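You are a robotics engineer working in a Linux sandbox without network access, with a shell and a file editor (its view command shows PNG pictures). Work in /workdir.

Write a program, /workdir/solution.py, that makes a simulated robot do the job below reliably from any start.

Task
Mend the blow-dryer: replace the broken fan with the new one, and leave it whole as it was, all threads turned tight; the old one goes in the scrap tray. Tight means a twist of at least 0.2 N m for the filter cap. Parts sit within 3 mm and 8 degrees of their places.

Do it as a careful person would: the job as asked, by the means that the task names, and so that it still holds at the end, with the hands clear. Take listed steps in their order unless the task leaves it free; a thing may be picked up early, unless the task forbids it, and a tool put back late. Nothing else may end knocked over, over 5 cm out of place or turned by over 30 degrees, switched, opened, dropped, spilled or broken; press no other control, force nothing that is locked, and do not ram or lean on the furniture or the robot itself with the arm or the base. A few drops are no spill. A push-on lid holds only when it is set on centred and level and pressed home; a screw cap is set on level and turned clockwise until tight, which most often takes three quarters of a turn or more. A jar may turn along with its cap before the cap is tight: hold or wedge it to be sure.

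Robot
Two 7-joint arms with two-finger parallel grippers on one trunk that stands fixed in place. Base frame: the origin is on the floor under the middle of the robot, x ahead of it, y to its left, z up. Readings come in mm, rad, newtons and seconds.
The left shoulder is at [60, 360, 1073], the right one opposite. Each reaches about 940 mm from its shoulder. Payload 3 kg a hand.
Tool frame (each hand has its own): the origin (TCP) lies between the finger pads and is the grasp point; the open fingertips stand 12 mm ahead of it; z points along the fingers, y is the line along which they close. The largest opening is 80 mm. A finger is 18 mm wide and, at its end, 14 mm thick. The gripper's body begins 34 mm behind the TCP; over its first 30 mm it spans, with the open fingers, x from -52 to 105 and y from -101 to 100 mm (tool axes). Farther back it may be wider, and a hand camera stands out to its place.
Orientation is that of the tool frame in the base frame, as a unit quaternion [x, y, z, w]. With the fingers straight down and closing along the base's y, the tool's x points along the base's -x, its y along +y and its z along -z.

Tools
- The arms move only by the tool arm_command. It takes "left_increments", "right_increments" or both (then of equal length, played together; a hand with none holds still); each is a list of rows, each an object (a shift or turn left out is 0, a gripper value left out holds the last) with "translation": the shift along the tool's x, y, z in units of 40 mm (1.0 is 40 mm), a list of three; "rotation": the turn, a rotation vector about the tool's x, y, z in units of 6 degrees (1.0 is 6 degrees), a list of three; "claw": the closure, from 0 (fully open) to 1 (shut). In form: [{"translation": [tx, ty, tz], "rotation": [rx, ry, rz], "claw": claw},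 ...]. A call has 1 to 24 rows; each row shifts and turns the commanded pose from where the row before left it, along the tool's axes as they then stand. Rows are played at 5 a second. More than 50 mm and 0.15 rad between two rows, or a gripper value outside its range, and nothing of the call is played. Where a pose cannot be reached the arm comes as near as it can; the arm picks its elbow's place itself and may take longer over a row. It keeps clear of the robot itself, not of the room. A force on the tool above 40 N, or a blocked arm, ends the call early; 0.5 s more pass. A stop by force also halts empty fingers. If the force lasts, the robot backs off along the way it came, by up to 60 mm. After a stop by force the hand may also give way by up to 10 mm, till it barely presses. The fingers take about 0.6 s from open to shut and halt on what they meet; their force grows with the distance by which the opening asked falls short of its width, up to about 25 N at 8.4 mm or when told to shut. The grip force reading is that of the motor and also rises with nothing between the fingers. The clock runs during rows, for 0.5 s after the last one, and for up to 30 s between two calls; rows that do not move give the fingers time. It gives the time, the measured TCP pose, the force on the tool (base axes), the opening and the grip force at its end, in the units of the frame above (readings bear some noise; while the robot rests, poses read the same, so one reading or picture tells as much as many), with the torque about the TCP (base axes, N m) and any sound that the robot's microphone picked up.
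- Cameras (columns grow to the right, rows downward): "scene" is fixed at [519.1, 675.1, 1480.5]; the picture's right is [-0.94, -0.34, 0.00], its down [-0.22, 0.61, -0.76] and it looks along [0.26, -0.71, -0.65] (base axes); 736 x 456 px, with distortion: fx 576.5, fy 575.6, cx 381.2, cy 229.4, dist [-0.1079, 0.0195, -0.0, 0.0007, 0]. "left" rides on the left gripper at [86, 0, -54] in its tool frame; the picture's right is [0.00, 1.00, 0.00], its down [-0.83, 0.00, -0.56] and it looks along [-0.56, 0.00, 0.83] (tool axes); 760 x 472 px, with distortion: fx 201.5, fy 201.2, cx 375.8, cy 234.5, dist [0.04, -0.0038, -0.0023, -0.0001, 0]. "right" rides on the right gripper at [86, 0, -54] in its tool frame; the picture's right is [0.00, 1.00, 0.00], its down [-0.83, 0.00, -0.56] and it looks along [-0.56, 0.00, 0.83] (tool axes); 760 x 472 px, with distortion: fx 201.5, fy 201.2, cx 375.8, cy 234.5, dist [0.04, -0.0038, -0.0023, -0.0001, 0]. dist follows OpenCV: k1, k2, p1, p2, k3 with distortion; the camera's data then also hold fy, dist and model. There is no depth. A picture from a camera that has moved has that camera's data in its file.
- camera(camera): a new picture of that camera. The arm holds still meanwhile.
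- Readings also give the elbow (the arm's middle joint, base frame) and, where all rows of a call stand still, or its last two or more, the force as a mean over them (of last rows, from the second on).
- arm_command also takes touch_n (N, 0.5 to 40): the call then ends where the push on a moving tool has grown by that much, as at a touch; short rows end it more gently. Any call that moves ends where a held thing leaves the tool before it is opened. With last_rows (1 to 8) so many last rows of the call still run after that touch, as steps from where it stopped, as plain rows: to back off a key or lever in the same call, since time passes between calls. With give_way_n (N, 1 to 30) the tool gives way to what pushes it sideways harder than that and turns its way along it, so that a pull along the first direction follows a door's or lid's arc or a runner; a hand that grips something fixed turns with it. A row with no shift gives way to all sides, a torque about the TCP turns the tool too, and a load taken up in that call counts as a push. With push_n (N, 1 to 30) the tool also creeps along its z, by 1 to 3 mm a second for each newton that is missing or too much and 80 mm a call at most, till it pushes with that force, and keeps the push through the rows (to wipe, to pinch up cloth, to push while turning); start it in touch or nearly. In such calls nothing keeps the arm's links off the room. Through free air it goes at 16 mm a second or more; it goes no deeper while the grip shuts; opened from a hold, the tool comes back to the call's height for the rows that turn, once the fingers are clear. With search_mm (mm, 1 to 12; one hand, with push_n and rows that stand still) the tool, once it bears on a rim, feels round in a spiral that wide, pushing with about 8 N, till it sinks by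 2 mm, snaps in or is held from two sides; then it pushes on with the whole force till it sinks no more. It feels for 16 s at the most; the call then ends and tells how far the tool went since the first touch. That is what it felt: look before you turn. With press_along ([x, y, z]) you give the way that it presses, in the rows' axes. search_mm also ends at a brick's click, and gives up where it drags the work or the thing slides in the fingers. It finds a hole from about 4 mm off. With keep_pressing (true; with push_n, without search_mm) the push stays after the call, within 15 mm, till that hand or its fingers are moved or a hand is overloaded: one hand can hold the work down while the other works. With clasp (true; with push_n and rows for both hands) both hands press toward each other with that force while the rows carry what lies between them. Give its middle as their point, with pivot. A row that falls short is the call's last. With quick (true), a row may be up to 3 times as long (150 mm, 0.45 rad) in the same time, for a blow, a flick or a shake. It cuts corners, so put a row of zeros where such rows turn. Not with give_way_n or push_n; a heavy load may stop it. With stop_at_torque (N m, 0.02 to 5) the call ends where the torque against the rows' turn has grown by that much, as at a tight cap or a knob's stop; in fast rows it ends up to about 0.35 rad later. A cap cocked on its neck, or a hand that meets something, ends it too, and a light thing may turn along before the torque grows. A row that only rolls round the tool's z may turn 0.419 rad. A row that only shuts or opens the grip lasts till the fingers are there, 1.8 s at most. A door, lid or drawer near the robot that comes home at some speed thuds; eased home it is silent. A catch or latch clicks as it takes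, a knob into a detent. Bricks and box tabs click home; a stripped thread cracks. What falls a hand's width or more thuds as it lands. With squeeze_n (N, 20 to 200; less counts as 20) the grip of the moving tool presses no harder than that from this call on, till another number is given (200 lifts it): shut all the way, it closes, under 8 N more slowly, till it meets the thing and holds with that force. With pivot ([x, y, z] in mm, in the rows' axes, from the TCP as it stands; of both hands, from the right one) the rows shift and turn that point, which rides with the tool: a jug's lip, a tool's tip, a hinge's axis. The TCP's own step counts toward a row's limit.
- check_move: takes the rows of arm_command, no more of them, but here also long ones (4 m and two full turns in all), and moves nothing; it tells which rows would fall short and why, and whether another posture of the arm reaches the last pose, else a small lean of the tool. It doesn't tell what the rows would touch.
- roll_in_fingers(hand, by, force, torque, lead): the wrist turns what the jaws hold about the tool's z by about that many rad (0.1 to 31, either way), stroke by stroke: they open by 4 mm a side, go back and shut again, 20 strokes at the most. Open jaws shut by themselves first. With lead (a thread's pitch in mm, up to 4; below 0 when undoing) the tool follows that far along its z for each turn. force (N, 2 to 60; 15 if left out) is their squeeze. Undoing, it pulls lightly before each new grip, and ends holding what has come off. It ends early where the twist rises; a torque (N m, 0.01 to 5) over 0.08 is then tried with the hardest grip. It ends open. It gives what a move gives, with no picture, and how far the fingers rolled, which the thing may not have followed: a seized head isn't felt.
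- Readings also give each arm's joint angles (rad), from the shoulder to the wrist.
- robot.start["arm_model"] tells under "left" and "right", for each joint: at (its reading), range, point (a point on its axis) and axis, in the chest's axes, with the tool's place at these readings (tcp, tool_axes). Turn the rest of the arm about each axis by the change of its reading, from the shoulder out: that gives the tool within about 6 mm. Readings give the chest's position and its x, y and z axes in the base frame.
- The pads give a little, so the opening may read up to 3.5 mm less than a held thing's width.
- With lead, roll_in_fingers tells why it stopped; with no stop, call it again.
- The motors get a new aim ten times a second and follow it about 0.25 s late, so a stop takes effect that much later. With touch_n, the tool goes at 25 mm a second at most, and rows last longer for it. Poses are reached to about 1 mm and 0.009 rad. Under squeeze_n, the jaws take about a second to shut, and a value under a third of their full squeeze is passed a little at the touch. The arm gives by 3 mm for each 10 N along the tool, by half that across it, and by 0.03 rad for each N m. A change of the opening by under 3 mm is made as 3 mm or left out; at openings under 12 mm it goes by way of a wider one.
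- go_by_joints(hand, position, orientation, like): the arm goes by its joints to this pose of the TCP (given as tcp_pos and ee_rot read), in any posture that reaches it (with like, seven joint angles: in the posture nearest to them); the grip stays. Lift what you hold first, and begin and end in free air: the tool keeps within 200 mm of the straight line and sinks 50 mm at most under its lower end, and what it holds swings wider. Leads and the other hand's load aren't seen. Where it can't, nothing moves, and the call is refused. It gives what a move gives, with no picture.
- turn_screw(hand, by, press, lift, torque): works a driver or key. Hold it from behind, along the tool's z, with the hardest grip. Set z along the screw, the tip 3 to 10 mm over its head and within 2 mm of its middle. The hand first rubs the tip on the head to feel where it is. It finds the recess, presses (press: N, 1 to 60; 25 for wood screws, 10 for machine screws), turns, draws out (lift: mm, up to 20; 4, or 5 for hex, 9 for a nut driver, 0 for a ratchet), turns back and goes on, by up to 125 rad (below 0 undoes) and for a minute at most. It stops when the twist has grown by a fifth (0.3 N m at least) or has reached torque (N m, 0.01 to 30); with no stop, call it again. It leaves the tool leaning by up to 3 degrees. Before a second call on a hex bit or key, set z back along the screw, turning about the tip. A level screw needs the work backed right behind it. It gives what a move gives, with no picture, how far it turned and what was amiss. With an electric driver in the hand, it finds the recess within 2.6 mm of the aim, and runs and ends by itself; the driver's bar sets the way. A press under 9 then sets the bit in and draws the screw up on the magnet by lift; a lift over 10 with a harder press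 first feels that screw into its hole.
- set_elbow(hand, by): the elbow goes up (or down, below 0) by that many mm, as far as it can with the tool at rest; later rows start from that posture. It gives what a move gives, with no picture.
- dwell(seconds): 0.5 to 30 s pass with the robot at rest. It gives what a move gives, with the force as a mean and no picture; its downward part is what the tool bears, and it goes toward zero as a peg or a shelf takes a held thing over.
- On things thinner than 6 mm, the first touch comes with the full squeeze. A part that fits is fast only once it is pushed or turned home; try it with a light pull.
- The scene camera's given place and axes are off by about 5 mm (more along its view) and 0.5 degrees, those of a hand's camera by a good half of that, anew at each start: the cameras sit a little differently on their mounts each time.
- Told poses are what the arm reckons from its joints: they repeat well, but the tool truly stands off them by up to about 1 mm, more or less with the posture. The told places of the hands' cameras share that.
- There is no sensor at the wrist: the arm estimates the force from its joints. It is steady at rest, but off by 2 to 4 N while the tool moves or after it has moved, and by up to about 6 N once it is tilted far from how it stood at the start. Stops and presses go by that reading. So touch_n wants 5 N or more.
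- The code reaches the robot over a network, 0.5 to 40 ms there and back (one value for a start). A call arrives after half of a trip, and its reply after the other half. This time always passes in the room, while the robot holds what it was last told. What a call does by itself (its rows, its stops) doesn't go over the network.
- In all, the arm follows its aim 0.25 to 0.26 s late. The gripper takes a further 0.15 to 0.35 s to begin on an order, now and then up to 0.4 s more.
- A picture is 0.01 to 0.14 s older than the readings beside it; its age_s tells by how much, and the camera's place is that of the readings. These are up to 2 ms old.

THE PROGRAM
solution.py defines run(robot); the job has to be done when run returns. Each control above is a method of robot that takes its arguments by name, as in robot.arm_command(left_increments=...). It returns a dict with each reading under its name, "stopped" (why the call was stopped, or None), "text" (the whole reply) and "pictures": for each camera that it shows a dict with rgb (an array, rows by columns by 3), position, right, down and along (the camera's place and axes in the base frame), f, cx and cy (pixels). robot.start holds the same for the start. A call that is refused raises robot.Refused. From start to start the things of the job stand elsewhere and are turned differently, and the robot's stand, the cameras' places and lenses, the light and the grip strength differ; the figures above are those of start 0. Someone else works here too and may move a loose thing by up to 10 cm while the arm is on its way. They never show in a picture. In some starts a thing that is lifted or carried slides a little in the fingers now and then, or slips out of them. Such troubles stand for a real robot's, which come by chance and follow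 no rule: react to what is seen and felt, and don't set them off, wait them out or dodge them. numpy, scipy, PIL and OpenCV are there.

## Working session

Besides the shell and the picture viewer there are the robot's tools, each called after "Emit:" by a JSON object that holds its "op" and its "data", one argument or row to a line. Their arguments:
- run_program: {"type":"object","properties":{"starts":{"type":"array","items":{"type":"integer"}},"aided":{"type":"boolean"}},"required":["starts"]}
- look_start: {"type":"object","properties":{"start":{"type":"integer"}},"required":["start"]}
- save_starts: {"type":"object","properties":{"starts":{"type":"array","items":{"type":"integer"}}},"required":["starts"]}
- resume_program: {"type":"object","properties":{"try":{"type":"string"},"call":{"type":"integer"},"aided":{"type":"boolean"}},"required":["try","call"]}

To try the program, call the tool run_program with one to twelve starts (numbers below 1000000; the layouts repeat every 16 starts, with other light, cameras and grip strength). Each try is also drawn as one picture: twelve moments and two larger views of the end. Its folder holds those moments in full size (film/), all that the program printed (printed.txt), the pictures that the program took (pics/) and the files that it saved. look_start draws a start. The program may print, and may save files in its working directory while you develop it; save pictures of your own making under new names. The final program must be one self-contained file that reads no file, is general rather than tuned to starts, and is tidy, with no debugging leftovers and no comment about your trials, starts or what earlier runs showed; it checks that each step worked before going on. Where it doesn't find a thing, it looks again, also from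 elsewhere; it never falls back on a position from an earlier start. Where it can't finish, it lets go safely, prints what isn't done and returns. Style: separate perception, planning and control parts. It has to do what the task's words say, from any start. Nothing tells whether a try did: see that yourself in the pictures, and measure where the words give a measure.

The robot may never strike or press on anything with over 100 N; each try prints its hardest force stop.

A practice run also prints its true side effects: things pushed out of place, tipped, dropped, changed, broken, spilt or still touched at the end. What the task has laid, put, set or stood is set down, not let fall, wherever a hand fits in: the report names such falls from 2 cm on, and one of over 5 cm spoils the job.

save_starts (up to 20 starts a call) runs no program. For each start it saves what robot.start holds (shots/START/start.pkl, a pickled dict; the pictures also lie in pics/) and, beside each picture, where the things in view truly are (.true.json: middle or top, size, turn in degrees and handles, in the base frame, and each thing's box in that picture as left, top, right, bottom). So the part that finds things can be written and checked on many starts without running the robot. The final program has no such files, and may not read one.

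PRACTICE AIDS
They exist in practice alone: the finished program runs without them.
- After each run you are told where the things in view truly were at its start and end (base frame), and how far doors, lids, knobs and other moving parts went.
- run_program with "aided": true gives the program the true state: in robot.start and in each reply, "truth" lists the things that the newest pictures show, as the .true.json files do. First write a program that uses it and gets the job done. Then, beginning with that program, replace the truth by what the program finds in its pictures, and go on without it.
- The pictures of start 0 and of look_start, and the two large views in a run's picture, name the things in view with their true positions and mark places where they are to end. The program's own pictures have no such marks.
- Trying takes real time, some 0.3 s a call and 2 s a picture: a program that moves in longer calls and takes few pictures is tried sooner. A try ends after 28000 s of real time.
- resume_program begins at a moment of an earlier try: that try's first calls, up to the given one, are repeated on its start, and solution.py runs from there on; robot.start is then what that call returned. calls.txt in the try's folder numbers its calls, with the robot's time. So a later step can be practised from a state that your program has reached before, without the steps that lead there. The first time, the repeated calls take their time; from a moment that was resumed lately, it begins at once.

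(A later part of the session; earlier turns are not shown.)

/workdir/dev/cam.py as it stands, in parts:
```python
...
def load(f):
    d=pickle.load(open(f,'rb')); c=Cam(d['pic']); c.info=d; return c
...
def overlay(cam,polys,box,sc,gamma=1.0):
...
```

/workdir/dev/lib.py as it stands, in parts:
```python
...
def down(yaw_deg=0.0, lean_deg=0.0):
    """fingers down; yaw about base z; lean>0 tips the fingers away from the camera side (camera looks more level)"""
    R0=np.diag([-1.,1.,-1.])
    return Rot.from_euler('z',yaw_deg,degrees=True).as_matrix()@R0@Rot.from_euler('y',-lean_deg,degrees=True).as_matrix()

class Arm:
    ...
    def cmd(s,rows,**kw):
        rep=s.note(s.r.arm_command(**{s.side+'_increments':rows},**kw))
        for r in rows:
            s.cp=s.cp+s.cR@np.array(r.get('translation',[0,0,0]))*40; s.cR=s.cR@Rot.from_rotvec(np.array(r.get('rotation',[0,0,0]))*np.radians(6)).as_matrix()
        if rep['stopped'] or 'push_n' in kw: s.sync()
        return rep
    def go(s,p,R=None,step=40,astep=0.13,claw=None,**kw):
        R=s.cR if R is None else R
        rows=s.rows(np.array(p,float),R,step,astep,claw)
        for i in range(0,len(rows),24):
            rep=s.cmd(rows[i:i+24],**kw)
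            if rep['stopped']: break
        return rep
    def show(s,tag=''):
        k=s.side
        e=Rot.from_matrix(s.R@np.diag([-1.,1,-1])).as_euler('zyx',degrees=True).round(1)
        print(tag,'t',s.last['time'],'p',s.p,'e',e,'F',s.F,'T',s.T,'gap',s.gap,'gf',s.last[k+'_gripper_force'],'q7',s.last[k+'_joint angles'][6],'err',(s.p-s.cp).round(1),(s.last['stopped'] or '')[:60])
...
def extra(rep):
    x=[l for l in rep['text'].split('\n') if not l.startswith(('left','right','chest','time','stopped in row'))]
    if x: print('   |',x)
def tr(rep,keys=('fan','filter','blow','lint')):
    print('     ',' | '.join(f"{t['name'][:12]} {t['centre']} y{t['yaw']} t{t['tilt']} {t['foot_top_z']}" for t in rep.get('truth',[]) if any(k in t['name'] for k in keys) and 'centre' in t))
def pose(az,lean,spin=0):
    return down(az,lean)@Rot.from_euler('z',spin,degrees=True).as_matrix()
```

View /workdir/dev/v.png

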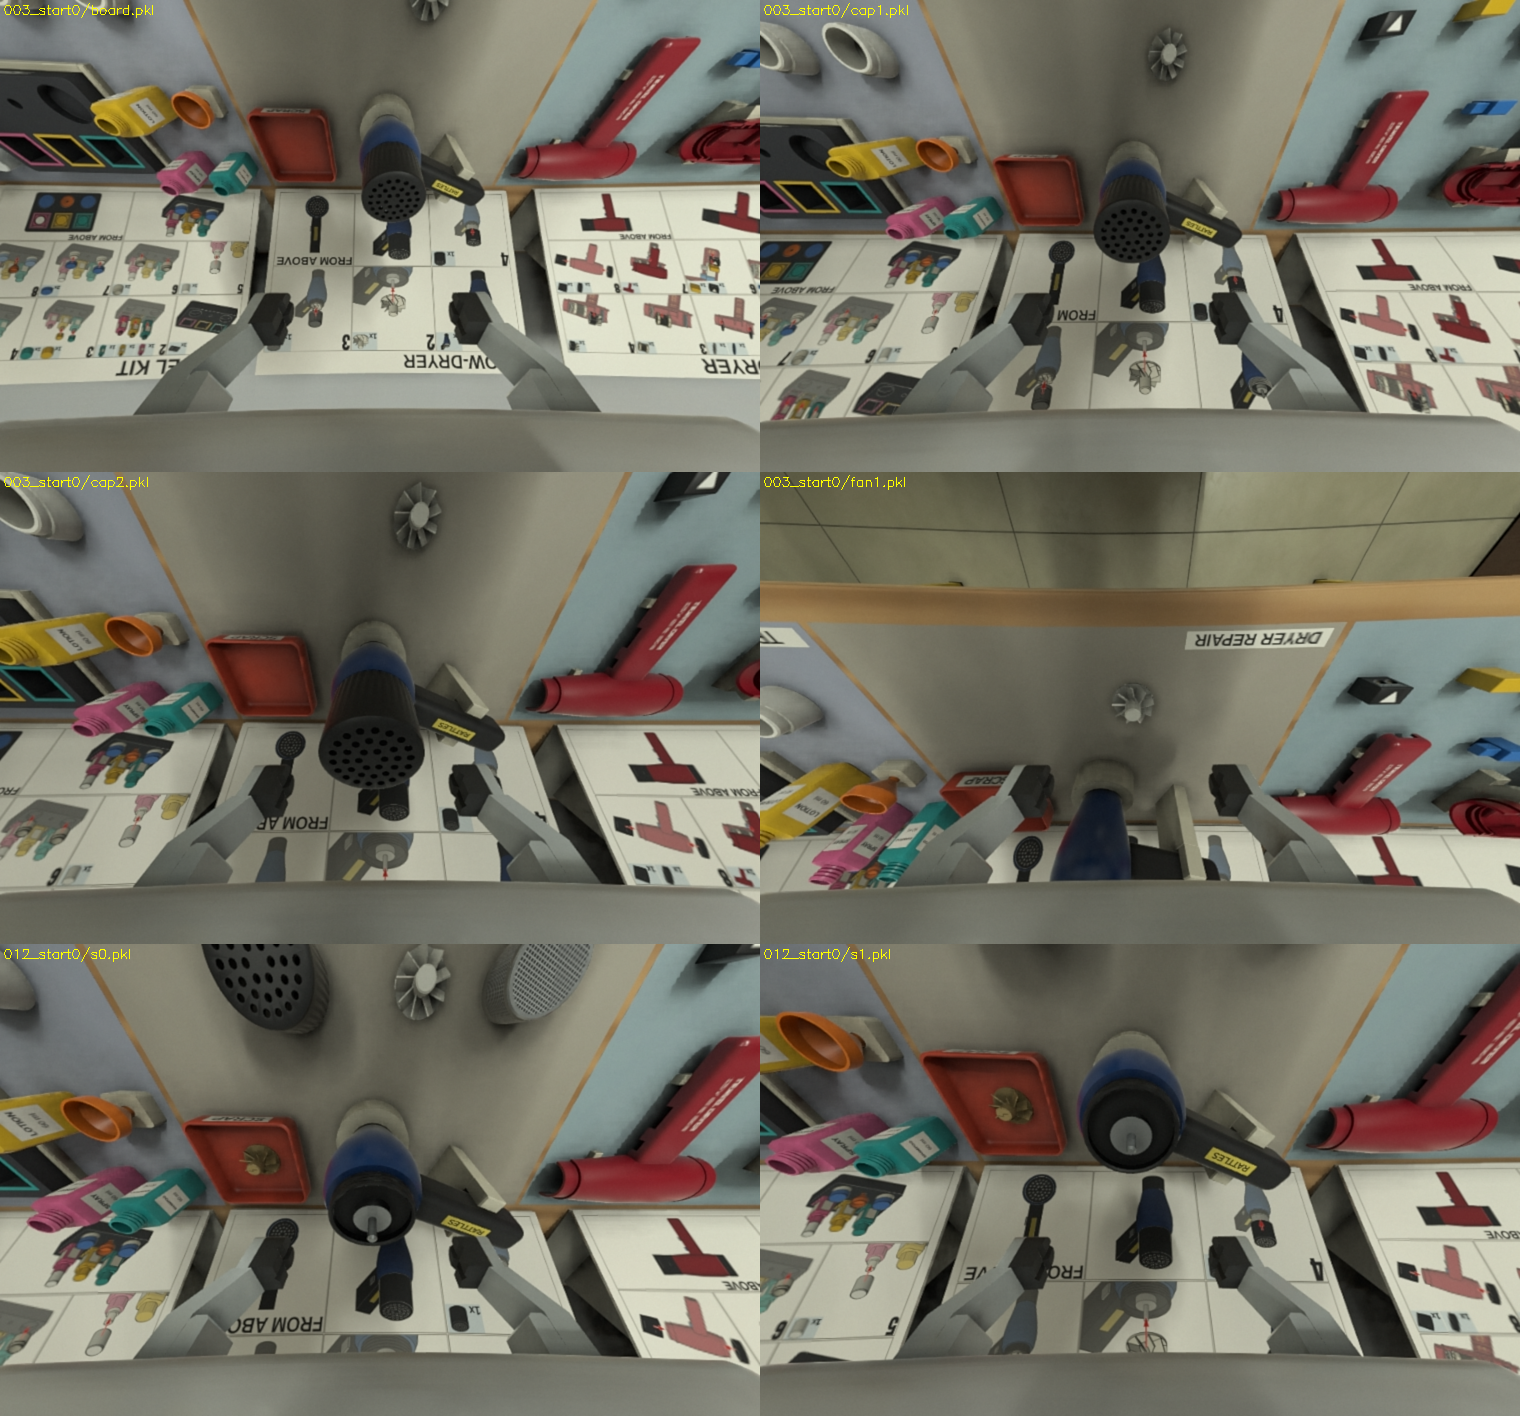

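```bash
cd /workdir; cat runs/014_start0/calls.txt | cut -c1-200 | tail -80; sed -n '/^def run/,$p' runs/013_start0/solution.py;  sed -n '/^def run/,$p' runs/014_start0/solution.py; cat runs/013_start0/printed.txt | cut -c1-260
```

```text
82 156.0 s arm_command
83 156.9 s arm_command
84 156.9 s camera
85 157.8 s arm_command
86 157.8 s camera
87 158.7 s arm_command
88 160.0 s arm_command
89 161.5 s arm_command
90 161.5 s camera
91 162.8 s arm_command
92 163.9 s arm_command
93 163.9 s camera
94 165.8 s arm_command
95 167.1 s arm_command
96 167.8 s arm_command
97 167.8 s camera
98 169.0 s arm_command
99 170.6 s arm_command
100 171.5 s arm_command
101 172.2 s arm_command
102 173.7 s arm_command
103 174.6 s arm_command
104 175.3 s arm_command
105 176.8 s arm_command
106 177.7 s arm_command
107 178.4 s arm_command
108 181.2 s arm_command
109 182.7 s arm_command
110 183.4 s arm_command
111 186.3 s arm_command
112 187.8 s arm_command
113 188.5 s arm_command
114 191.7 s arm_command
115 192.3 s arm_command
116 193.1 s arm_command
117 193.8 s arm_command
118 194.6 s arm_command
119 195.3 s arm_command
120 196.0 s arm_command
121 196.0 s camera
122 196.7 s arm_command
123 197.4 s arm_command
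124 198.1 s arm_command
125 198.8 s arm_command
126 200.0 s arm_command
127 201.2 s arm_command
128 201.2 s camera
129 201.9 s arm_command
130 204.0 s arm_command
131 206.0 s arm_command
132 206.7 s arm_command
133 208.3 s arm_command
134 209.8 s arm_command
135 211.2 s arm_command
136 211.2 s camera
137 212.2 s arm_command
138 214.3 s arm_command
139 215.0 s arm_command
140 215.7 s arm_command
141 216.7 s arm_command
142 217.4 s arm_command
143 218.1 s arm_command
144 220.3 s arm_command
145 221.6 s arm_command
146 222.3 s arm_command
147 224.1 s arm_command
148 224.8 s arm_command
149 225.5 s arm_command
150 226.2 s arm_command
151 226.9 s arm_command
152 228.0 s arm_command
153 228.9 s arm_command
154 228.9 s camera
155 230.2 s arm_command
156 231.7 s arm_command
157 232.5 s arm_command
158 234.3 s arm_command
159 235.8 s arm_command
160 237.1 s arm_command
161 237.1 s camera
def run(robot):
    L=Arm(robot,'left'); R=Arm(robot,'right')
    c=np.array([778.5,112.,0]); Z=np.array([0,0,1.])
    L.go(c+[0,0,950],down(0)); L.show(); L.cp=L.p
    L.go([661,149,950],down(0)); L.go([661,149,800],claw=0.5); L.show(); L.snap('f0')
    L.go([661,149,765.5],step=10); L.show(); L.cmd([{'claw':1}]); L.show(); tr(L.snap('f1'),('new',))
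    L.go([661,149,950],step=30); L.go(c+950*Z,down(0)); L.go(c+925*Z,down(0)); L.show(); tr(L.snap('f2'),('new','blow'))
    for off in ([3,0],[0,2.5],[-2,0],[0,-1.5],[1,0],[0,0]):
        o=np.r_[off,0]
        L.cp=L.p
        L.go(c+o+916*Z,down(0),step=5); L.show(str(off))
        rep=L.go(c+o+893*Z,step=2,touch_n=5); L.show(); tr(rep,('new','blow')); extra(rep)
        if off!=[0,0]: L.go(L.p*[1,1,0]+918*Z,step=5)
    for i in range(6):
        rep=L.go(L.cp-Z); L.show(); tr(rep,('new','blow')); extra(rep)
        if L.F[2]>22: break
    L.snap('f3')
def run(robot):
    L=Arm(robot,'left'); R=Arm(robot,'right')
    c=np.array([778.5,112.,0]); Z=np.array([0,0,1.])
    for i in range(8):
        rep=L.go(L.cp-1.5*Z); L.show(); tr(rep,('new',)); extra(rep)
        if L.F[2]>24 or 'heard' in rep: break
    L.go(L.cp+15*Z,claw=0.5); L.go(L.cp+30*Z,claw=0); L.show(); L.cp=L.p;  tr(L.snap('f3'),('new',))
    L.go(c+950*Z); L.go([661,219,950],down(0)); L.go([661,219,800],claw=0.15); L.go([661,219,768]); L.cmd([{'claw':1}]); L.show()
    L.go([661,219,950]); L.go(c+950*Z); tr(L.snap('b0'),('lint',))
    for off in ([3,0],[0,2],[-1.5,0],[0,0]):
        o=np.r_[off,0]
        L.cp=L.p
        L.go(c+o+(930 if L.p[2]>930 else 912)*Z,down(0),step=10); L.show(str(off))
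        rep=L.go(c+o+885*Z,step=3,touch_n=5); L.show(); tr(rep,('lint','blow')); extra(rep)
        if off!=[0,0]: L.go(L.p*[1,1,0]+max(912,L.p[2]+3)*Z,step=5)
    for i in range(4):
        rep=L.go(L.cp-1.5*Z); L.show(); tr(rep,('lint',)); extra(rep)
    L.cmd([{'claw':0}]); L.go(c+950*Z); L.cp=L.p; tr(L.snap('b1'),('lint',))
    L.go([660,50,950],down(0)); L.go([660,50,810]); L.go([660,50,777]); L.cmd([{'claw':1}]); L.show()
    L.go([660,50,960]); L.go(c+960*Z); L.show(); tr(L.snap('c0'),('filter',))
 t 158.7 p [778.4 112.1 949.3] e [-0.2 -0.3 -0. ] F [-0.7 -0.6  0.5] T [-0.09  0.11  0.24] gap 80.0 gf 0.0 q7 0.461 err [-0.1  0.1 -0.7] 
 t 161.5 p [661.7 148.8 798.6] e [-0.2 -0.3  0.1] F [-1.6  0.8  2.1] T [-0.39 -0.18  0.01] gap 40.0 gf 0.0 q7 0.571 err [ 0.7 -0.2 -1.4] 
 t 162.8 p [662.  148.5 765.6] e [-0.2 -0.3 -0. ] F [-1.9 -0.1  3. ] T [ 0.   -0.1  -0.07] gap 40.0 gf 0.0 q7 0.602 err [ 1.  -0.5  0.1] 
 t 163.9 p [662.  148.5 765.6] e [-0.2 -0.3 -0. ] F [-1.9  0.1  2.8] T [-0.03 -0.11 -0.07] gap 13.0 gf 25.0 q7 0.602 err [ 1.  -0.5  0.1] 
      new fan [661.0, 149.0, 752.0] y-91.0 t0 [740.0, 764.0]
 t 167.8 p [778.8 111.3 926.3] e [-0.2 -0.3 -0.2] F [-1.9  1.1  1.8] T [-0.38  0.   -0.01] gap 13.0 gf 24.9 q7 0.468 err [ 0.3 -0.7  1.3] 
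      new fan [777.0, 111.0, 913.0] y-91.0 t0 [901.0, 925.0] | blow-dryer b [800.0, 158.0, 813.0] y-25.0 t0 [740.0, 886.0]
[3, 0] t 169.0 p [781.4 112.2 915.1] e [-0.2 -0.2 -0.2] F [-1.2  0.2  2.2] T [-0.23  0.1   0.  ] gap 13.0 gf 25.1 q7 0.464 err [-0.1  0.2 -0.9] 
 t 170.6 p [781.8 112.4 910.7] e [-0.2 -0.2 -0.2] F [-0.8  0.2  1.3] T [-0.17 -0.02  0.08] gap 13.0 gf 25.2 q7 0.464 err [0. 0. 0.] stopped in row 6 (left hand): the force on the tool changed 
      new fan [780.0, 112.0, 897.0] y-91.0 t0 [885.0, 909.0] | blow-dryer b [800.0, 158.0, 813.0] y-25.0 t0 [740.0, 886.0]
   | ["stopped in row 6 (left hand): the force on the tool changed by as much as was asked; the commanded pose now lies on the row's line, as far along as the tool got"]
[0, 2.5] t 172.2 p [778.  114.6 915.9] e [ 0.2 -0.1  0.2] F [-0.9 -0.7  0.2] T [ 0.09 -0.22  0.  ] gap 13.0 gf 24.9 q7 0.473 err [-0.5  0.1 -0.1] 
 t 173.7 p [778.3 114.6 911.6] e [ 0.2 -0.1  0.1] F [-0.6 -0.6  2.4] T [0.01 0.12 0.07] gap 13.0 gf 25.0 q7 0.473 err [0. 0. 0.] stopped in row 5 (left hand): the force on the tool changed 
      new fan [777.0, 115.0, 898.0] y-90.0 t0 [886.0, 910.0] | blow-dryer b [800.0, 158.0, 813.0] y-25.0 t0 [740.0, 886.0]
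   | ["stopped in row 5 (left hand): the force on the tool changed by as much as was asked; the commanded pose now lies on the row's line, as far along as the tool got"]
[-2, 0] t 175.3 p [776.4 112.2 916.5] e [-0.3 -0.1  0.1] F [-0.6 -0.3  0.2] T [ 0.01  0.04 -0.09] gap 13.0 gf 25.3 q7 0.468 err [-0.1  0.2  0.5] 
 t 176.8 p [776.7 111.3 911.6] e [-0.2 -0.1  0.1] F [-1.  -0.7  2. ] T [-0.13  0.02 -0.16] gap 13.0 gf 24.8 q7 0.469 err [0. 0. 0.] stopped in row 5 (left hand): the force on the tool changed 
      new fan [775.0, 112.0, 898.0] y-91.0 t0 [886.0, 910.0] | blow-dryer b [800.0, 158.0, 813.0] y-25.0 t0 [740.0, 886.0]
   | ["stopped in row 5 (left hand): the force on the tool changed by as much as was asked; the commanded pose now lies on the row's line, as far along as the tool got"]
[0, -1.5] t 178.4 p [779.1 111.1 915.9] e [ 0.3  0.3 -0.1] F [-1.7 -0.7  1.4] T [ 0.05 -0.24 -0.04] gap 13.0 gf 25.0 q7 0.469 err [ 0.6  0.6 -0.1] 
 t 181.2 p [779.2 111.  897.8] e [ 0.2  0.3 -0.1] F [ 1.1 -0.7  3.9] T [-0.09 -0.14  0.24] gap 13.0 gf 25.1 q7 0.473 err [0. 0. 0.] stopped in row 11 (left hand): the force on the tool changed
      new fan [778.0, 111.0, 885.0] y-90.0 t1 [872.0, 897.0] | blow-dryer b [800.0, 157.0, 813.0] y-25.0 t0 [740.0, 886.0]
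   | ["stopped in row 11 (left hand): the force on the tool changed by as much as was asked; the commanded pose now lies on the row's line, as far along as the tool got"]
[1, 0] t 183.4 p [779.5 112.  916.9] e [-0.3 -0.2  0.1] F [-2.2  0.5  0.5] T [-0.11 -0.09 -0.07] gap 13.0 gf 25.0 q7 0.463 err [0.  0.  0.9] 
 t 186.3 p [779.5 112.  897.9] e [-0.3 -0.1  0.1] F [-1.3 -0.1  2.4] T [-0.31 -0.06  0.16] gap 13.0 gf 24.7 q7 0.464 err [0. 0. 0.] stopped in row 12 (left hand): the force on the tool changed
      new fan [778.0, 112.0, 884.0] y-91.0 t0 [872.0, 897.0] | blow-dryer b [800.0, 158.0, 813.0] y-25.0 t0 [740.0, 886.0]
   | ["stopped in row 12 (left hand): the force on the tool changed by as much as was asked; the commanded pose now lies on the row's line, as far along as the tool got"]
[0, 0] t 188.5 p [778.6 111.5 915.7] e [ 0.3 -0.1  0.1] F [-1.2 -0.3  2. ] T [-0.04 -0.12 -0.06] gap 13.0 gf 24.9 q7 0.469 err [ 0.1 -0.5 -0.3] 
 t 191.7 p [779.1 111.7 897.9] e [ 0.3 -0.1  0.1] F [-0.4 -0.6  2. ] T [0.05 0.03 0.11] gap 13.0 gf 25.2 q7 0.471 err [0. 0. 0.] stopped in row 12 (left hand): the force on the tool changed
      new fan [778.0, 112.0, 884.0] y-90.0 t0 [872.0, 896.0] | blow-dryer b [800.0, 158.0, 813.0] y-25.0 t0 [740.0, 886.0]
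   | ["stopped in row 12 (left hand): the force on the tool changed by as much as was asked; the commanded pose now lies on the row's line, as far along as the tool got"]
 t 192.3 p [778.7 112.4 897.8] e [ 0.2 -0.2  0. ] F [-0.1 -1.5  3.4] T [-0.02  0.02  0.12] gap 13.0 gf 24.9 q7 0.471 err [-0.4  0.7  0.9] 
      new fan [777.0, 113.0, 884.0] y-90.0 t0 [872.0, 896.0] | blow-dryer b [800.0, 158.0, 813.0] y-25.0 t0 [740.0, 886.0]
 t 193.1 p [778.9 112.2 897.7] e [ 0.3 -0.2  0. ] F [-0.4 -0.9  5. ] T [0.04 0.04 0.07] gap 13.0 gf 25.6 q7 0.471 err [-0.2  0.5  1.8] 
      new fan [778.0, 112.0, 884.0] y-90.0 t0 [872.0, 896.0] | blow-dryer b [800.0, 158.0, 813.0] y-25.0 t0 [740.0, 886.0]
 t 193.8 p [779.1 111.9 897.6] e [ 0.3 -0.2  0. ] F [-1.3 -0.4  6.6] T [0.07 0.06 0.07] gap 13.0 gf 25.4 q7 0.471 err [0.  0.2 2.7] 
      new fan [778.0, 112.0, 884.0] y-90.0 t0 [872.0, 896.0] | blow-dryer b [800.0, 158.0, 813.0] y-25.0 t0 [740.0, 886.0]
 t 194.6 p [779.  112.  897.6] e [ 0.3 -0.2  0. ] F [-1.3 -0.8  7.6] T [-0.03  0.1   0.05] gap 13.0 gf 24.4 q7 0.471 err [-0.1  0.3  3.7] 
      new fan [778.0, 112.0, 884.0] y-90.0 t0 [872.0, 896.0] | blow-dryer b [800.0, 158.0, 813.0] y-25.0 t0 [740.0, 886.0]
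 t 195.3 p [779.  111.9 897.6] e [ 0.3 -0.3  0.1] F [-0.5  0.   9.2] T [-0.02  0.1   0.05] gap 13.0 gf 25.0 q7 0.473 err [-0.1  0.2  4.7] 
      new fan [778.0, 112.0, 884.0] y-90.0 t0 [872.0, 896.0] | blow-dryer b [800.0, 158.0, 813.0] y-25.0 t0 [740.0, 886.0]
 t 196.0 p [779.1 112.  897.6] e [ 0.2 -0.3  0. ] F [-1.5 -1.2 10.7] T [-0.06  0.11  0.06] gap 13.0 gf 25.3 q7 0.469 err [0.  0.3 5.7] 
      new fan [778.0, 112.0, 884.0] y-90.0 t0 [872.0, 896.0] | blow-dryer b [800.0, 158.0, 813.0] y-25.0 t0 [740.0, 886.0]
```

```bash
cd /workdir
cat > dev/x4.py <<'E'
def run(robot):
    L=Arm(robot,'left')
    c=np.array([778.5,112.,0])+[1,0,0]; Z=np.array([0,0,1.])
    for off in ([3,0],[-2,2],[0,-3.5],[-3,-1]):
        o=np.r_[off,0]
        L.go(L.p*[1,1,0]+920*Z,down(0),step=5); L.cp=L.p
        L.go(c+o+916*Z,down(0),step=5); L.show(str(off))
        rep=L.go(c+o+893*Z,step=2,touch_n=5); L.show(); tr(rep,('new','blow'))
        rep=L.cmd([{},{},{}],push_n=8,search_mm=5); L.show('search'); tr(rep,('new','blow')); extra(rep)
E
cat dev/lib.py dev/x4.py > solution.py
```

```text
(no output)
```

Emit:
{"op": "resume_program", "data": {
  "try": "013_start0",
  "call": 97,
  "aided": true
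}}

```text
start 0: the program ran to its end; ended at 240 s after 16 calls; force stops 0; side effects: sd fan is still touched; picture: runs/016_start0/film.png
truly, at the start (base frame, mm): new fan middle [661.0, 149.0, 752.0], turned -91.0 degrees; filter cap middle [778.0, 112.0, 884.0], turned -25.0 degrees; scrap tray top [808.0, -18.0, 744.0], turned -90.0 degrees; cord inlet middle [646.0, 355.0, 750.0], turned -90.0 degrees; little pot middle [663.0, -156.0, 753.0], turned -90.0 degrees; capacitor middle [638.0, 435.0, 750.0], turned -90.0 degrees; little pot middle [663.0, -236.0, 753.0], turned -90.0 degrees; little funnel middle [753.0, -116.0, 762.0], turned -90.0 degrees; square lotion bottle middle [758.0, -183.0, 779.0], turned -82.0 degrees; switch block middle [646.0, 506.0, 750.0], turned -90.0 degrees
truly, at the end (base frame, mm): lint basket middle [661.0, 219.0, 759.0], turned -24.0 degrees; new fan middle [781.0, 111.0, 897.0], turned -92.0 degrees; filter cap middle [660.0, 50.0, 766.0], turned -26.0 degrees; broken fan middle [809.0, -17.0, 756.0], turned -55.0 degrees; scrap tray top [808.0, -18.0, 744.0], turned -90.0 degrees; blow-dryer body middle [800.0, 158.0, 813.0], turned -24.0 degrees; scrap tray middle [808.0, -18.0, 753.0], turned -90.0 degrees; dryer repair leaflet middle [985.0, 125.0, 873.0], turned -91.0 degrees; little funnel middle [753.0, -116.0, 762.0], turned -90.0 degrees; square shampoo bottle middle [840.0, -119.0, 779.0], turned -82.0 degrees; little pot middle [663.0, -236.0, 753.0], turned -90.0 degrees; cord inlet middle [646.0, 355.0, 750.0], turned -90.0 degrees; square lotion bottle middle [758.0, -183.0, 779.0], turned -82.0 degrees; square spray bottle middle [838.0, -183.0, 779.0], turned -82.0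 degrees; top shell middle [780.0, 398.0, 763.0], turned -90.0 degrees; little pot middle [663.0, -156.0, 753.0], turned -90.0 degrees
92.0]
   | ['the left tool went since the first touch: [4.4, -3.8, -0.1]']
[-2, 2] t 190.4 p [777.9 114.1 916.3] e [-0.3  0.5 -0.1] F [ 0.1 -1.4  0.5] T [ 0.18 -0.03  0.06] gap 13.2 gf 25.1 q7 0.454 err [0.4 0.1 0.3] 
 t 192.0 p [777.2 113.4 911.9] e [-0.3  0.5  0. ] F [-0.5 -0.3  1.9] T [ 0.1  -0.05  0.03] gap 13.2 gf 25.3 q7 0.456 err [0. 0. 0.] stopped in row 5 (left hand): the force on the tool changed 
      new fan [775.0, 114.0, 899.0] y-91.0 t8 [884.0, 913.0] | blow-dryer b [800.0, 159.0, 813.0] y-25.0 t0 [740.0, 886.0]
search t 209.1 p [782.7 114.7 911.9] e [-0.2  0.2 -0.1] F [-1.9  1.6 10.2] T [-0.36  0.22 -0.13] gap 13.0 gf 24.6 q7 0.445 err [0. 0. 0.] 
      new fan [781.0, 115.0, 899.0] y-91.0 t7 [884.0, 913.0] | blow-dryer b [800.0, 158.0, 814.0] y-24.0 t2 [740.0, 887.0]
   | ['the left tool went since the first touch: [5.4, 1.4, 0.0]']
[0, -3.5] t 210.9 p [778.9 109.3 916.2] e [-0.2  0.2  0. ] F [0.3 0.4 1.1] T [-0.13  0.21 -0.1 ] gap 13.2 gf 24.6 q7 0.454 err [-0.6  0.8  0.2] 
 t 212.5 p [779.6 109.  911.6] e [-0.2  0.3  0. ] F [0.1 0.3 1.8] T [-0.27  0.06  0.11] gap 13.2 gf 24.6 q7 0.454 err [0. 0. 0.] stopped in row 5 (left hand): the force on the tool changed 
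      new fan [777.0, 109.0, 898.0] y-91.0 t7 [884.0, 913.0] | blow-dryer b [800.0, 158.0, 813.0] y-25.0 t0 [740.0, 886.0]
search t 219.1 p [781.9 112.5 903. ] e [-0.2 -0.2 -0.1] F [-0.5 -0.5  1.3] T [-0.15 -0.07  0.03] gap 13.2 gf 24.4 q7 0.45 err [0. 0. 0.] stopped in row 3 (left hand): it sank and bears again, or is
      new fan [780.0, 113.0, 890.0] y-90.0 t7 [875.0, 904.0] | blow-dryer b [800.0, 159.0, 813.0] y-25.0 t0 [740.0, 886.0]
   | ['the left tool went since the first touch: [2.0, 3.8, -8.8]']
[-3, -1] t 221.3 p [776.8 110.8 916.3] e [-0.2 -0.1 -0.1] F [ 0.9 -0.6  1. ] T [-0.1   0.11 -0.01] gap 13.2 gf 24.6 q7 0.454 err [ 0.3 -0.2  0.3] 
 t 222.8 p [776.9 110.5 911.7] e [-0.2 -0.1 -0.1] F [-0.3 -0.9  1.6] T [0.04 0.06 0.02] gap 13.2 gf 25.1 q7 0.454 err [0. 0. 0.] stopped in row 5 (left hand): the force on the tool changed 
      new fan [775.0, 111.0, 899.0] y-91.0 t7 [884.0, 913.0] | blow-dryer b [800.0, 159.0, 813.0] y-25.0 t0 [740.0, 886.0]
search t 239.9 p [782.3 110.3 909.9] e [-0.1  0.2  0.2] F [-0.6  2.1  8.2] T [-0.18  0.15  0.06] gap 13.2 gf 24.8 q7 0.445 err [0. 0. 0.] 
      new fan [781.0, 111.0, 897.0] y-92.0 t3 [884.0, 910.0] | blow-dryer b [800.0, 158.0, 813.0] y-24.0 t0 [740.0, 886.0]
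   | ['the left tool went since the first touch: [5.3, 0.1, -2.0]']
```

```bash
cd /workdir; ls runs/010_start0 runs/010_start0/pics; sed -n '/^def run/,$p' runs/010_start0/solution.py; sed -n '/^def run/,$p' runs/011_start0/solution.py; cut -c1-250 runs/011_start0/printed.txt
```

```text
runs/010_start0:
calls.txt
film
film.png
front.pkl
front2.pkl
pics
printed.txt
side.pkl
solution.py

runs/010_start0/pics:
000_left.json
000_left.png
000_right.json
000_right.png
000_scene.json
000_scene.png
005_left.json
005_left.png
007_left.json
007_left.png
009_left.json
009_left.png
def run(robot):
    L=Arm(robot,'left'); R=Arm(robot,'right')
    R.go([600,-100,1000],down(0),claw=1); R.show()
    Rl=np.array([[0,0,1.],[-1,0,0],[0,-1,0]]).T   # x up, z toward -y
    Rl=Rl@Rot.from_euler('y',34,degrees=True).as_matrix()
    L.note(R.last)
    L.go([560,200,1000],down(-60,30)); L.show()
    L.go([600,100,1030],down(-90,56)); L.show()
    c=L.snap('side')
    R.note(L.last); R.go([600,-100,1000],down(90)); R.show(); L.snap('front')
    R.cmd([{'claw':0}]); L.snap('front2')
    print(robot.check_move(right_increments=R.rows(np.array([800,112,900.]),down(0),step=100))['text'])
    print(robot.check_move(right_increments=R.rows(np.array([600,112,1000.]),down(0),step=100)))
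def run(robot):
    L=Arm(robot,'left'); R=Arm(robot,'right')
    c=np.array([778.5,112.,0]); u=np.array([np.sin(np.radians(25)),np.cos(np.radians(25)),0]); Z=np.array([0,0,1.])
    L.go(c+950*Z)
    RH=pose(-85,45,45); pH=c+52*u+845*Z-12*RH[:,2]+12*np.sin(np.radians(45))*Z
    L.go(pH+70*Z+30*u,RH,claw=1); L.show()
    L.go(pH+12*Z,RH,step=20); L.show(); L.snap('l0')
    R.note(L.last); RW=pose(55,22)
    R.go(c+945*Z-30*RW[:,2],RW,claw=0.55); R.show()
    R.go(c+915*Z,RW,step=15); R.show(); R.snap('r0')
    L.note(R.last); rep=L.go(pH-15*Z,RH,step=3,touch_n=8); L.show(); tr(rep)
    z=L.p[2]
    rep=L.go(L.p-3*Z,RH,step=1); L.show(); tr(rep)
    R.note(L.last)
    rep=R.go(c+899*Z,RW,step=5); R.show()
    rep=R.cmd([{'claw':1}]); R.show(); tr(R.snap('r1')); R.snap('s1','scene')
    for i in range(12):
        rep=R.cmd([{'translation':(RW.T@Z*2/40).tolist()},{},{}]); R.show(); print('   LF',rep['left_wrist_force'],rep['left_tcp_pos']); tr(rep); extra(rep)
    R.snap('r2')
 t 113.5 p [811.8 194.7 929.6] e [-131.5   -3.6  -45.2] F [-0.2  0.1  0.8] T [0.13 0.04 0.11] gap 0.0 gf 19.7 q7 -2.15 stop None
 t 114.8 p [800.2 168.1 874.6] e [-131.2   -3.6  -44.7] F [-2.8 -1.   1.6] T [0.04 0.02 0.27] gap 0.0 gf 19.2 q7 -2.15 stop None
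 t 118.2 p [772.1 102.4 974. ] e [ 57.  -12.7  18.5] F [-0.7  0.8  0.1] T [-0.27 -0.14  0.06] gap 35.9 gf 0.0 q7 -0.405 stop None
 t 120.4 p [778.3 112.3 914.7] e [ 56.9 -12.1  18.1] F [-1.1 -1.   1.2] T [-0.14 -0.17  0.06] gap 35.9 gf 0.1 q7 -0.41 stop None
 t 122.3 p [800.1 168.2 865.3] e [-131.2   -3.5  -44.6] F [-3.6 -0.7  2.2] T [ 0.32 -0.26  0.32] gap 0.0 gf 19.7 q7 -2.159 stop stopped in row 7 (left hand): the force on the tool changed by as much as was asked; the commanded pose now lies on the ro
      lint basket [661.0, 219.0, 759.0] y-24.0 t0 [740.0, 778.0] | new fan [661.0, 149.0, 752.0] y-91.0 t0 [740.0, 764.0] | filter cap [660.0, 50.0, 766.0] y-26.0 t0 [740.0, 792.0] | broken fan [779.0, 112.0, 883.0] y-25.0 t0 [871.0, 895.0] | blow-dr
 t 123.4 p [799.8 167.6 865.2] e [-131.7   -3.3  -45.3] F [-4.6 -0.6  7.7] T [ 0.29 -0.21  0.25] gap 0.0 gf 19.3 q7 -2.173 stop None
      lint basket [661.0, 219.0, 759.0] y-24.0 t0 [740.0, 778.0] | new fan [661.0, 149.0, 752.0] y-91.0 t0 [740.0, 764.0] | filter cap [660.0, 50.0, 766.0] y-26.0 t0 [740.0, 792.0] | broken fan [779.0, 112.0, 883.0] y-25.0 t0 [871.0, 895.0] | blow-dr
 t 124.7 p [779.4 111.7 899. ] e [ 57.  -12.5  18.2] F [-2.1  0.   1.7] T [-0.14 -0.29  0.1 ] gap 35.9 gf 0.1 q7 -0.414 stop None
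 t 126.0 p [779.4 111.6 899.2] e [ 57.  -12.5  18.2] F [-1.7 -0.4  1.6] T [-0.13 -0.27  0.12] gap 13.0 gf 24.7 q7 -0.414 stop None
      lint basket [661.0, 219.0, 759.0] y-24.0 t0 [740.0, 778.0] | new fan [661.0, 149.0, 752.0] y-91.0 t0 [740.0, 764.0] | filter cap [660.0, 50.0, 766.0] y-26.0 t0 [740.0, 792.0] | broken fan [779.0, 112.0, 883.0] y-25.0 t0 [871.0, 895.0] | blow-dr
 t 127.1 p [779.3 111.6 899.2] e [ 57.  -12.5  18.2] F [-1.3 -0.2 -1. ] T [-0.12 -0.28  0.11] gap 13.0 gf 25.1 q7 -0.414 stop None
   LF [-5.0, -0.7, 7.9] [799.8, 167.6, 865.2]
      lint basket [661.0, 219.0, 759.0] y-24.0 t0 [740.0, 778.0] | new fan [661.0, 149.0, 752.0] y-91.0 t0 [740.0, 764.0] | filter cap [660.0, 50.0, 766.0] y-26.0 t0 [740.0, 792.0] | broken fan [778.0, 112.0, 883.0] y-25.0 t0 [871.0, 895.0] | blow-dr
   | ["right joints allow a turn about the tool's z of: [2.618, -3.316]"]
 t 128.2 p [779.3 111.8 900. ] e [ 57.  -12.4  18.2] F [-0.8  0.6 -5.4] T [-0.2  -0.28  0.1 ] gap 13.0 gf 25.6 q7 -0.412 stop None
   LF [-4.9, -0.8, 8.5] [799.9, 167.6, 865.4]
      lint basket [661.0, 219.0, 759.0] y-24.0 t0 [740.0, 778.0] | new fan [661.0, 149.0, 752.0] y-91.0 t0 [740.0, 764.0] | filter cap [660.0, 50.0, 766.0] y-26.0 t0 [740.0, 792.0] | broken fan [779.0, 112.0, 884.0] y-25.0 t0 [872.0, 896.0] | blow-dr
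   | ["right joints allow a turn about the tool's z of: [2.618, -3.316]"]
 t 129.3 p [779.1 112.  905.7] e [ 57.1 -12.5  18.4] F [0.5 0.9 0.5] T [-0.23 -0.23  0.06] gap 13.0 gf 25.3 q7 -0.412 stop None
   LF [-5.0, -0.5, 7.6] [799.9, 167.8, 865.2]
      lint basket [661.0, 219.0, 759.0] y-24.0 t0 [740.0, 778.0] | new fan [661.0, 149.0, 752.0] y-91.0 t0 [740.0, 764.0] | filter cap [660.0, 50.0, 766.0] y-26.0 t0 [740.0, 792.0] | broken fan [778.0, 112.0, 889.0] y-25.0 t1 [877.0, 902.0] | blow-dr
   | ["right joints allow a turn about the tool's z of: [2.618, -3.491]", 'heard: pop']
 t 130.4 p [779.  112.1 906.3] e [ 57.1 -12.5  18.4] F [ 0.1  0.5 -0.9] T [-0.23 -0.24  0.02] gap 13.0 gf 25.1 q7 -0.412 stop None
   LF [-5.1, -0.6, 7.6] [799.9, 167.8, 865.2]
      lint basket [661.0, 219.0, 759.0] y-24.0 t0 [740.0, 778.0] | new fan [661.0, 149.0, 752.0] y-91.0 t0 [740.0, 764.0] | filter cap [660.0, 50.0, 766.0] y-26.0 t0 [740.0, 792.0] | broken fan [778.0, 112.0, 890.0] y-25.0 t1 [878.0, 902.0] | blow-dr
   | ["right joints allow a turn about the tool's z of: [2.618, -3.491]"]
 t 131.6 p [779.  112.2 908.8] e [ 57.  -12.5  18.3] F [-0.7  0.5 -0.4] T [-0.33 -0.22 -0.05] gap 13.0 gf 24.8 q7 -0.412 stop None
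   LF [-4.8, -0.6, 7.5] [800.0, 167.8, 865.2]
      lint basket [661.0, 219.0, 759.0] y-24.0 t0 [740.0, 778.0] | new fan [661.0, 149.0, 752.0] y-91.0 t0 [740.0, 764.0] | filter cap [660.0, 50.0, 766.0] y-26.0 t0 [740.0, 792.0] | broken fan [778.0, 112.0, 893.0] y-25.0 t1 [880.0, 905.0] | blow-dr
   | ["right joints allow a turn about the tool's z of: [2.618, -3.491]"]
 t 132.7 p [778.2 112.2 910.5] e [ 57.1 -12.5  18.4] F [ 0.5  1.6 -1.7] T [-0.16 -0.32 -0.14] gap 13.0 gf 24.8 q7 -0.412 stop None
   LF [-5.9, -0.3, 7.9] [799.7, 167.8, 865.2]
      lint basket [661.0, 219.0, 759.0] y-24.0 t0 [740.0, 778.0] | new fan [661.0, 149.0, 752.0] y-91.0 t0 [740.0, 764.0] | filter cap [660.0, 50.0, 766.0] y-26.0 t0 [740.0, 792.0] | broken fan [778.0, 112.0, 894.0] y-25.0 t0 [882.0, 906.0] | blow-dr
   | ["right joints allow a turn about the tool's z of: [2.618, -3.491]"]
 t 133.8 p [778.5 111.5 913. ] e [ 57.  -12.5  18.2] F [-1.5  0.2 -0.6] T [-0.21 -0.27 -0.18] gap 13.0 gf 25.3 q7 -0.412 stop None
   LF [-4.6, -1.1, 7.4] [799.9, 167.5, 865.2]
      lint basket [661.0, 219.0, 759.0] y-24.0 t0 [740.0, 778.0] | new fan [661.0, 149.0, 752.0] y-91.0 t0 [740.0, 764.0] | filter cap [660.0, 50.0, 766.0] y-26.0 t0 [740.0, 792.0] | broken fan [778.0, 112.0, 897.0] y-25.0 t1 [884.0, 909.0] | blow-dr
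   | ["right joints allow a turn about the tool's z of: [2.618, -3.491]"]
 t 134.9 p [778.1 111.5 915.1] e [ 57.  -12.5  18.2] F [-1.8  0.5 -0.1] T [-0.28 -0.26 -0.14] gap 13.0 gf 25.3 q7 -0.41 stop None
   LF [-4.5, -1.2, 7.4] [799.9, 167.5, 865.2]
      lint basket [661.0, 219.0, 759.0] y-24.0 t0 [740.0, 778.0] | new fan [661.0, 149.0, 752.0] y-91.0 t0 [740.0, 764.0] | filter cap [660.0, 50.0, 766.0] y-26.0 t0 [740.0, 792.0] | broken fan [778.0, 112.0, 899.0] y-25.0 t1 [886.0, 911.0] | blow-dr
   | ["right joints allow a turn about the tool's z of: [2.618, -3.491]"]
 t 136.0 p [778.2 111.5 917.1] e [ 57.  -12.5  18.2] F [-2.1  0.3 -0.2] T [-0.25 -0.36 -0.14] gap 13.0 gf 24.9 q7 -0.41 stop None
   LF [-4.6, -1.2, 7.5] [799.9, 167.5, 865.2]
      lint basket [661.0, 219.0, 759.0] y-24.0 t0 [740.0, 778.0] | new fan [661.0, 149.0, 752.0] y-91.0 t0 [740.0, 764.0] | filter cap [660.0, 50.0, 766.0] y-26.0 t0 [740.0, 792.0] | broken fan [778.0, 112.0, 901.0] y-25.0 t1 [888.0, 913.0] | blow-dr
   | ["right joints allow a turn about the tool's z of: [2.618, -3.491]"]
 t 137.1 p [778.6 111.6 918.7] e [ 57.  -12.5  18.2] F [-1.9  0.3  0.2] T [-0.12 -0.38 -0.08] gap 13.0 gf 24.5 q7 -0.41 stop None
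   LF [-4.6, -1.3, 7.5] [799.9, 167.5, 865.2]
      lint basket [661.0, 219.0, 759.0] y-24.0 t0 [740.0, 778.0] | new fan [661.0, 149.0, 752.0] y-91.0 t0 [740.0, 764.0] | filter cap [660.0, 50.0, 766.0] y-26.0 t0 [740.0, 792.0] | broken fan [778.0, 112.0, 902.0] y-25.0 t1 [890.0, 915.0] | blow-dr
   | ["right joints allow a turn about the tool's z of: [2.618, -3.491]"]
 t 138.2 p [778.5 111.5 920.8] e [ 57.  -12.5  18.2] F [-0.4  0.3  0.4] T [-0.17 -0.19 -0.07] gap 13.0 gf 25.7 q7 -0.41 stop None
   LF [-4.5, -1.2, 7.3] [799.9, 167.5, 865.2]
      lint basket [661.0, 219.0, 759.0] y-24.0 t0 [740.0, 778.0] | new fan [661.0, 149.0, 752.0] y-91.0 t0 [740.0, 764.0] | filter cap [660.0, 50.0, 766.0] y-26.0 t0 [740.0, 792.0] | broken fan [778.0, 112.0, 905.0] y-25.0 t1 [892.0, 917.0] | blow-dr
   | ["right joints allow a turn about the tool's z of: [2.618, -3.491]"]
 t 139.3 p [778.4 111.3 922.9] e [ 57.  -12.5  18.2] F [-0.3  0.5 -0.1] T [-0.19 -0.15 -0.14] gap 13.0 gf 24.5 q7 -0.41 stop None
   LF [-4.6, -1.3, 7.5] [799.9, 167.5, 865.2]
      lint basket [661.0, 219.0, 759.0] y-24.0 t0 [740.0, 778.0] | new fan [661.0, 149.0, 752.0] y-91.0 t0 [740.0, 764.0] | filter cap [660.0, 50.0, 766.0] y-26.0 t0 [740.0, 792.0] | broken fan [778.0, 112.0, 907.0] y-25.0 t1 [894.0, 919.0] | blow-dr
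   | ["right joints allow a turn about the tool's z of: [2.618, -3.491]"]
```

```bash
cd /workdir; python - <<'E'
import sys; sys.path.insert(0,'dev')
from cam import *; from kin import *
ims=[]
for n,yaw in (('side',0),('front',90),('front2',90)):
    c=load(f'runs/010_start0/{n}.pkl')
    R=pose(yaw,0); p=np.array([600,-100,1000.])
    polys=[]
    for b in BOX:
        import itertools
        b=np.array(b)
        for ax in range(3):
            for s in itertools.product((0,1),repeat=2):
                P=np.zeros((30,3)); o=[i for i in range(3) if i!=ax]
                P[:,ax]=np.linspace(*b[ax],30); P[:,o[0]]=b[o[0]][s[0]]; P[:,o[1]]=b[o[1]][s[1]]
                polys.append(P@R.T+p)
    print(c.p)
    ims.append(overlay(c,polys,(250,130,520,360),2.6,0.8))
cv2.imwrite('dev/v.png',np.hstack(ims))
E
```

```text
[599.3 193.  989. ]
[598.7 193.5 988.7]
[598.7 193.4 988.7]
```

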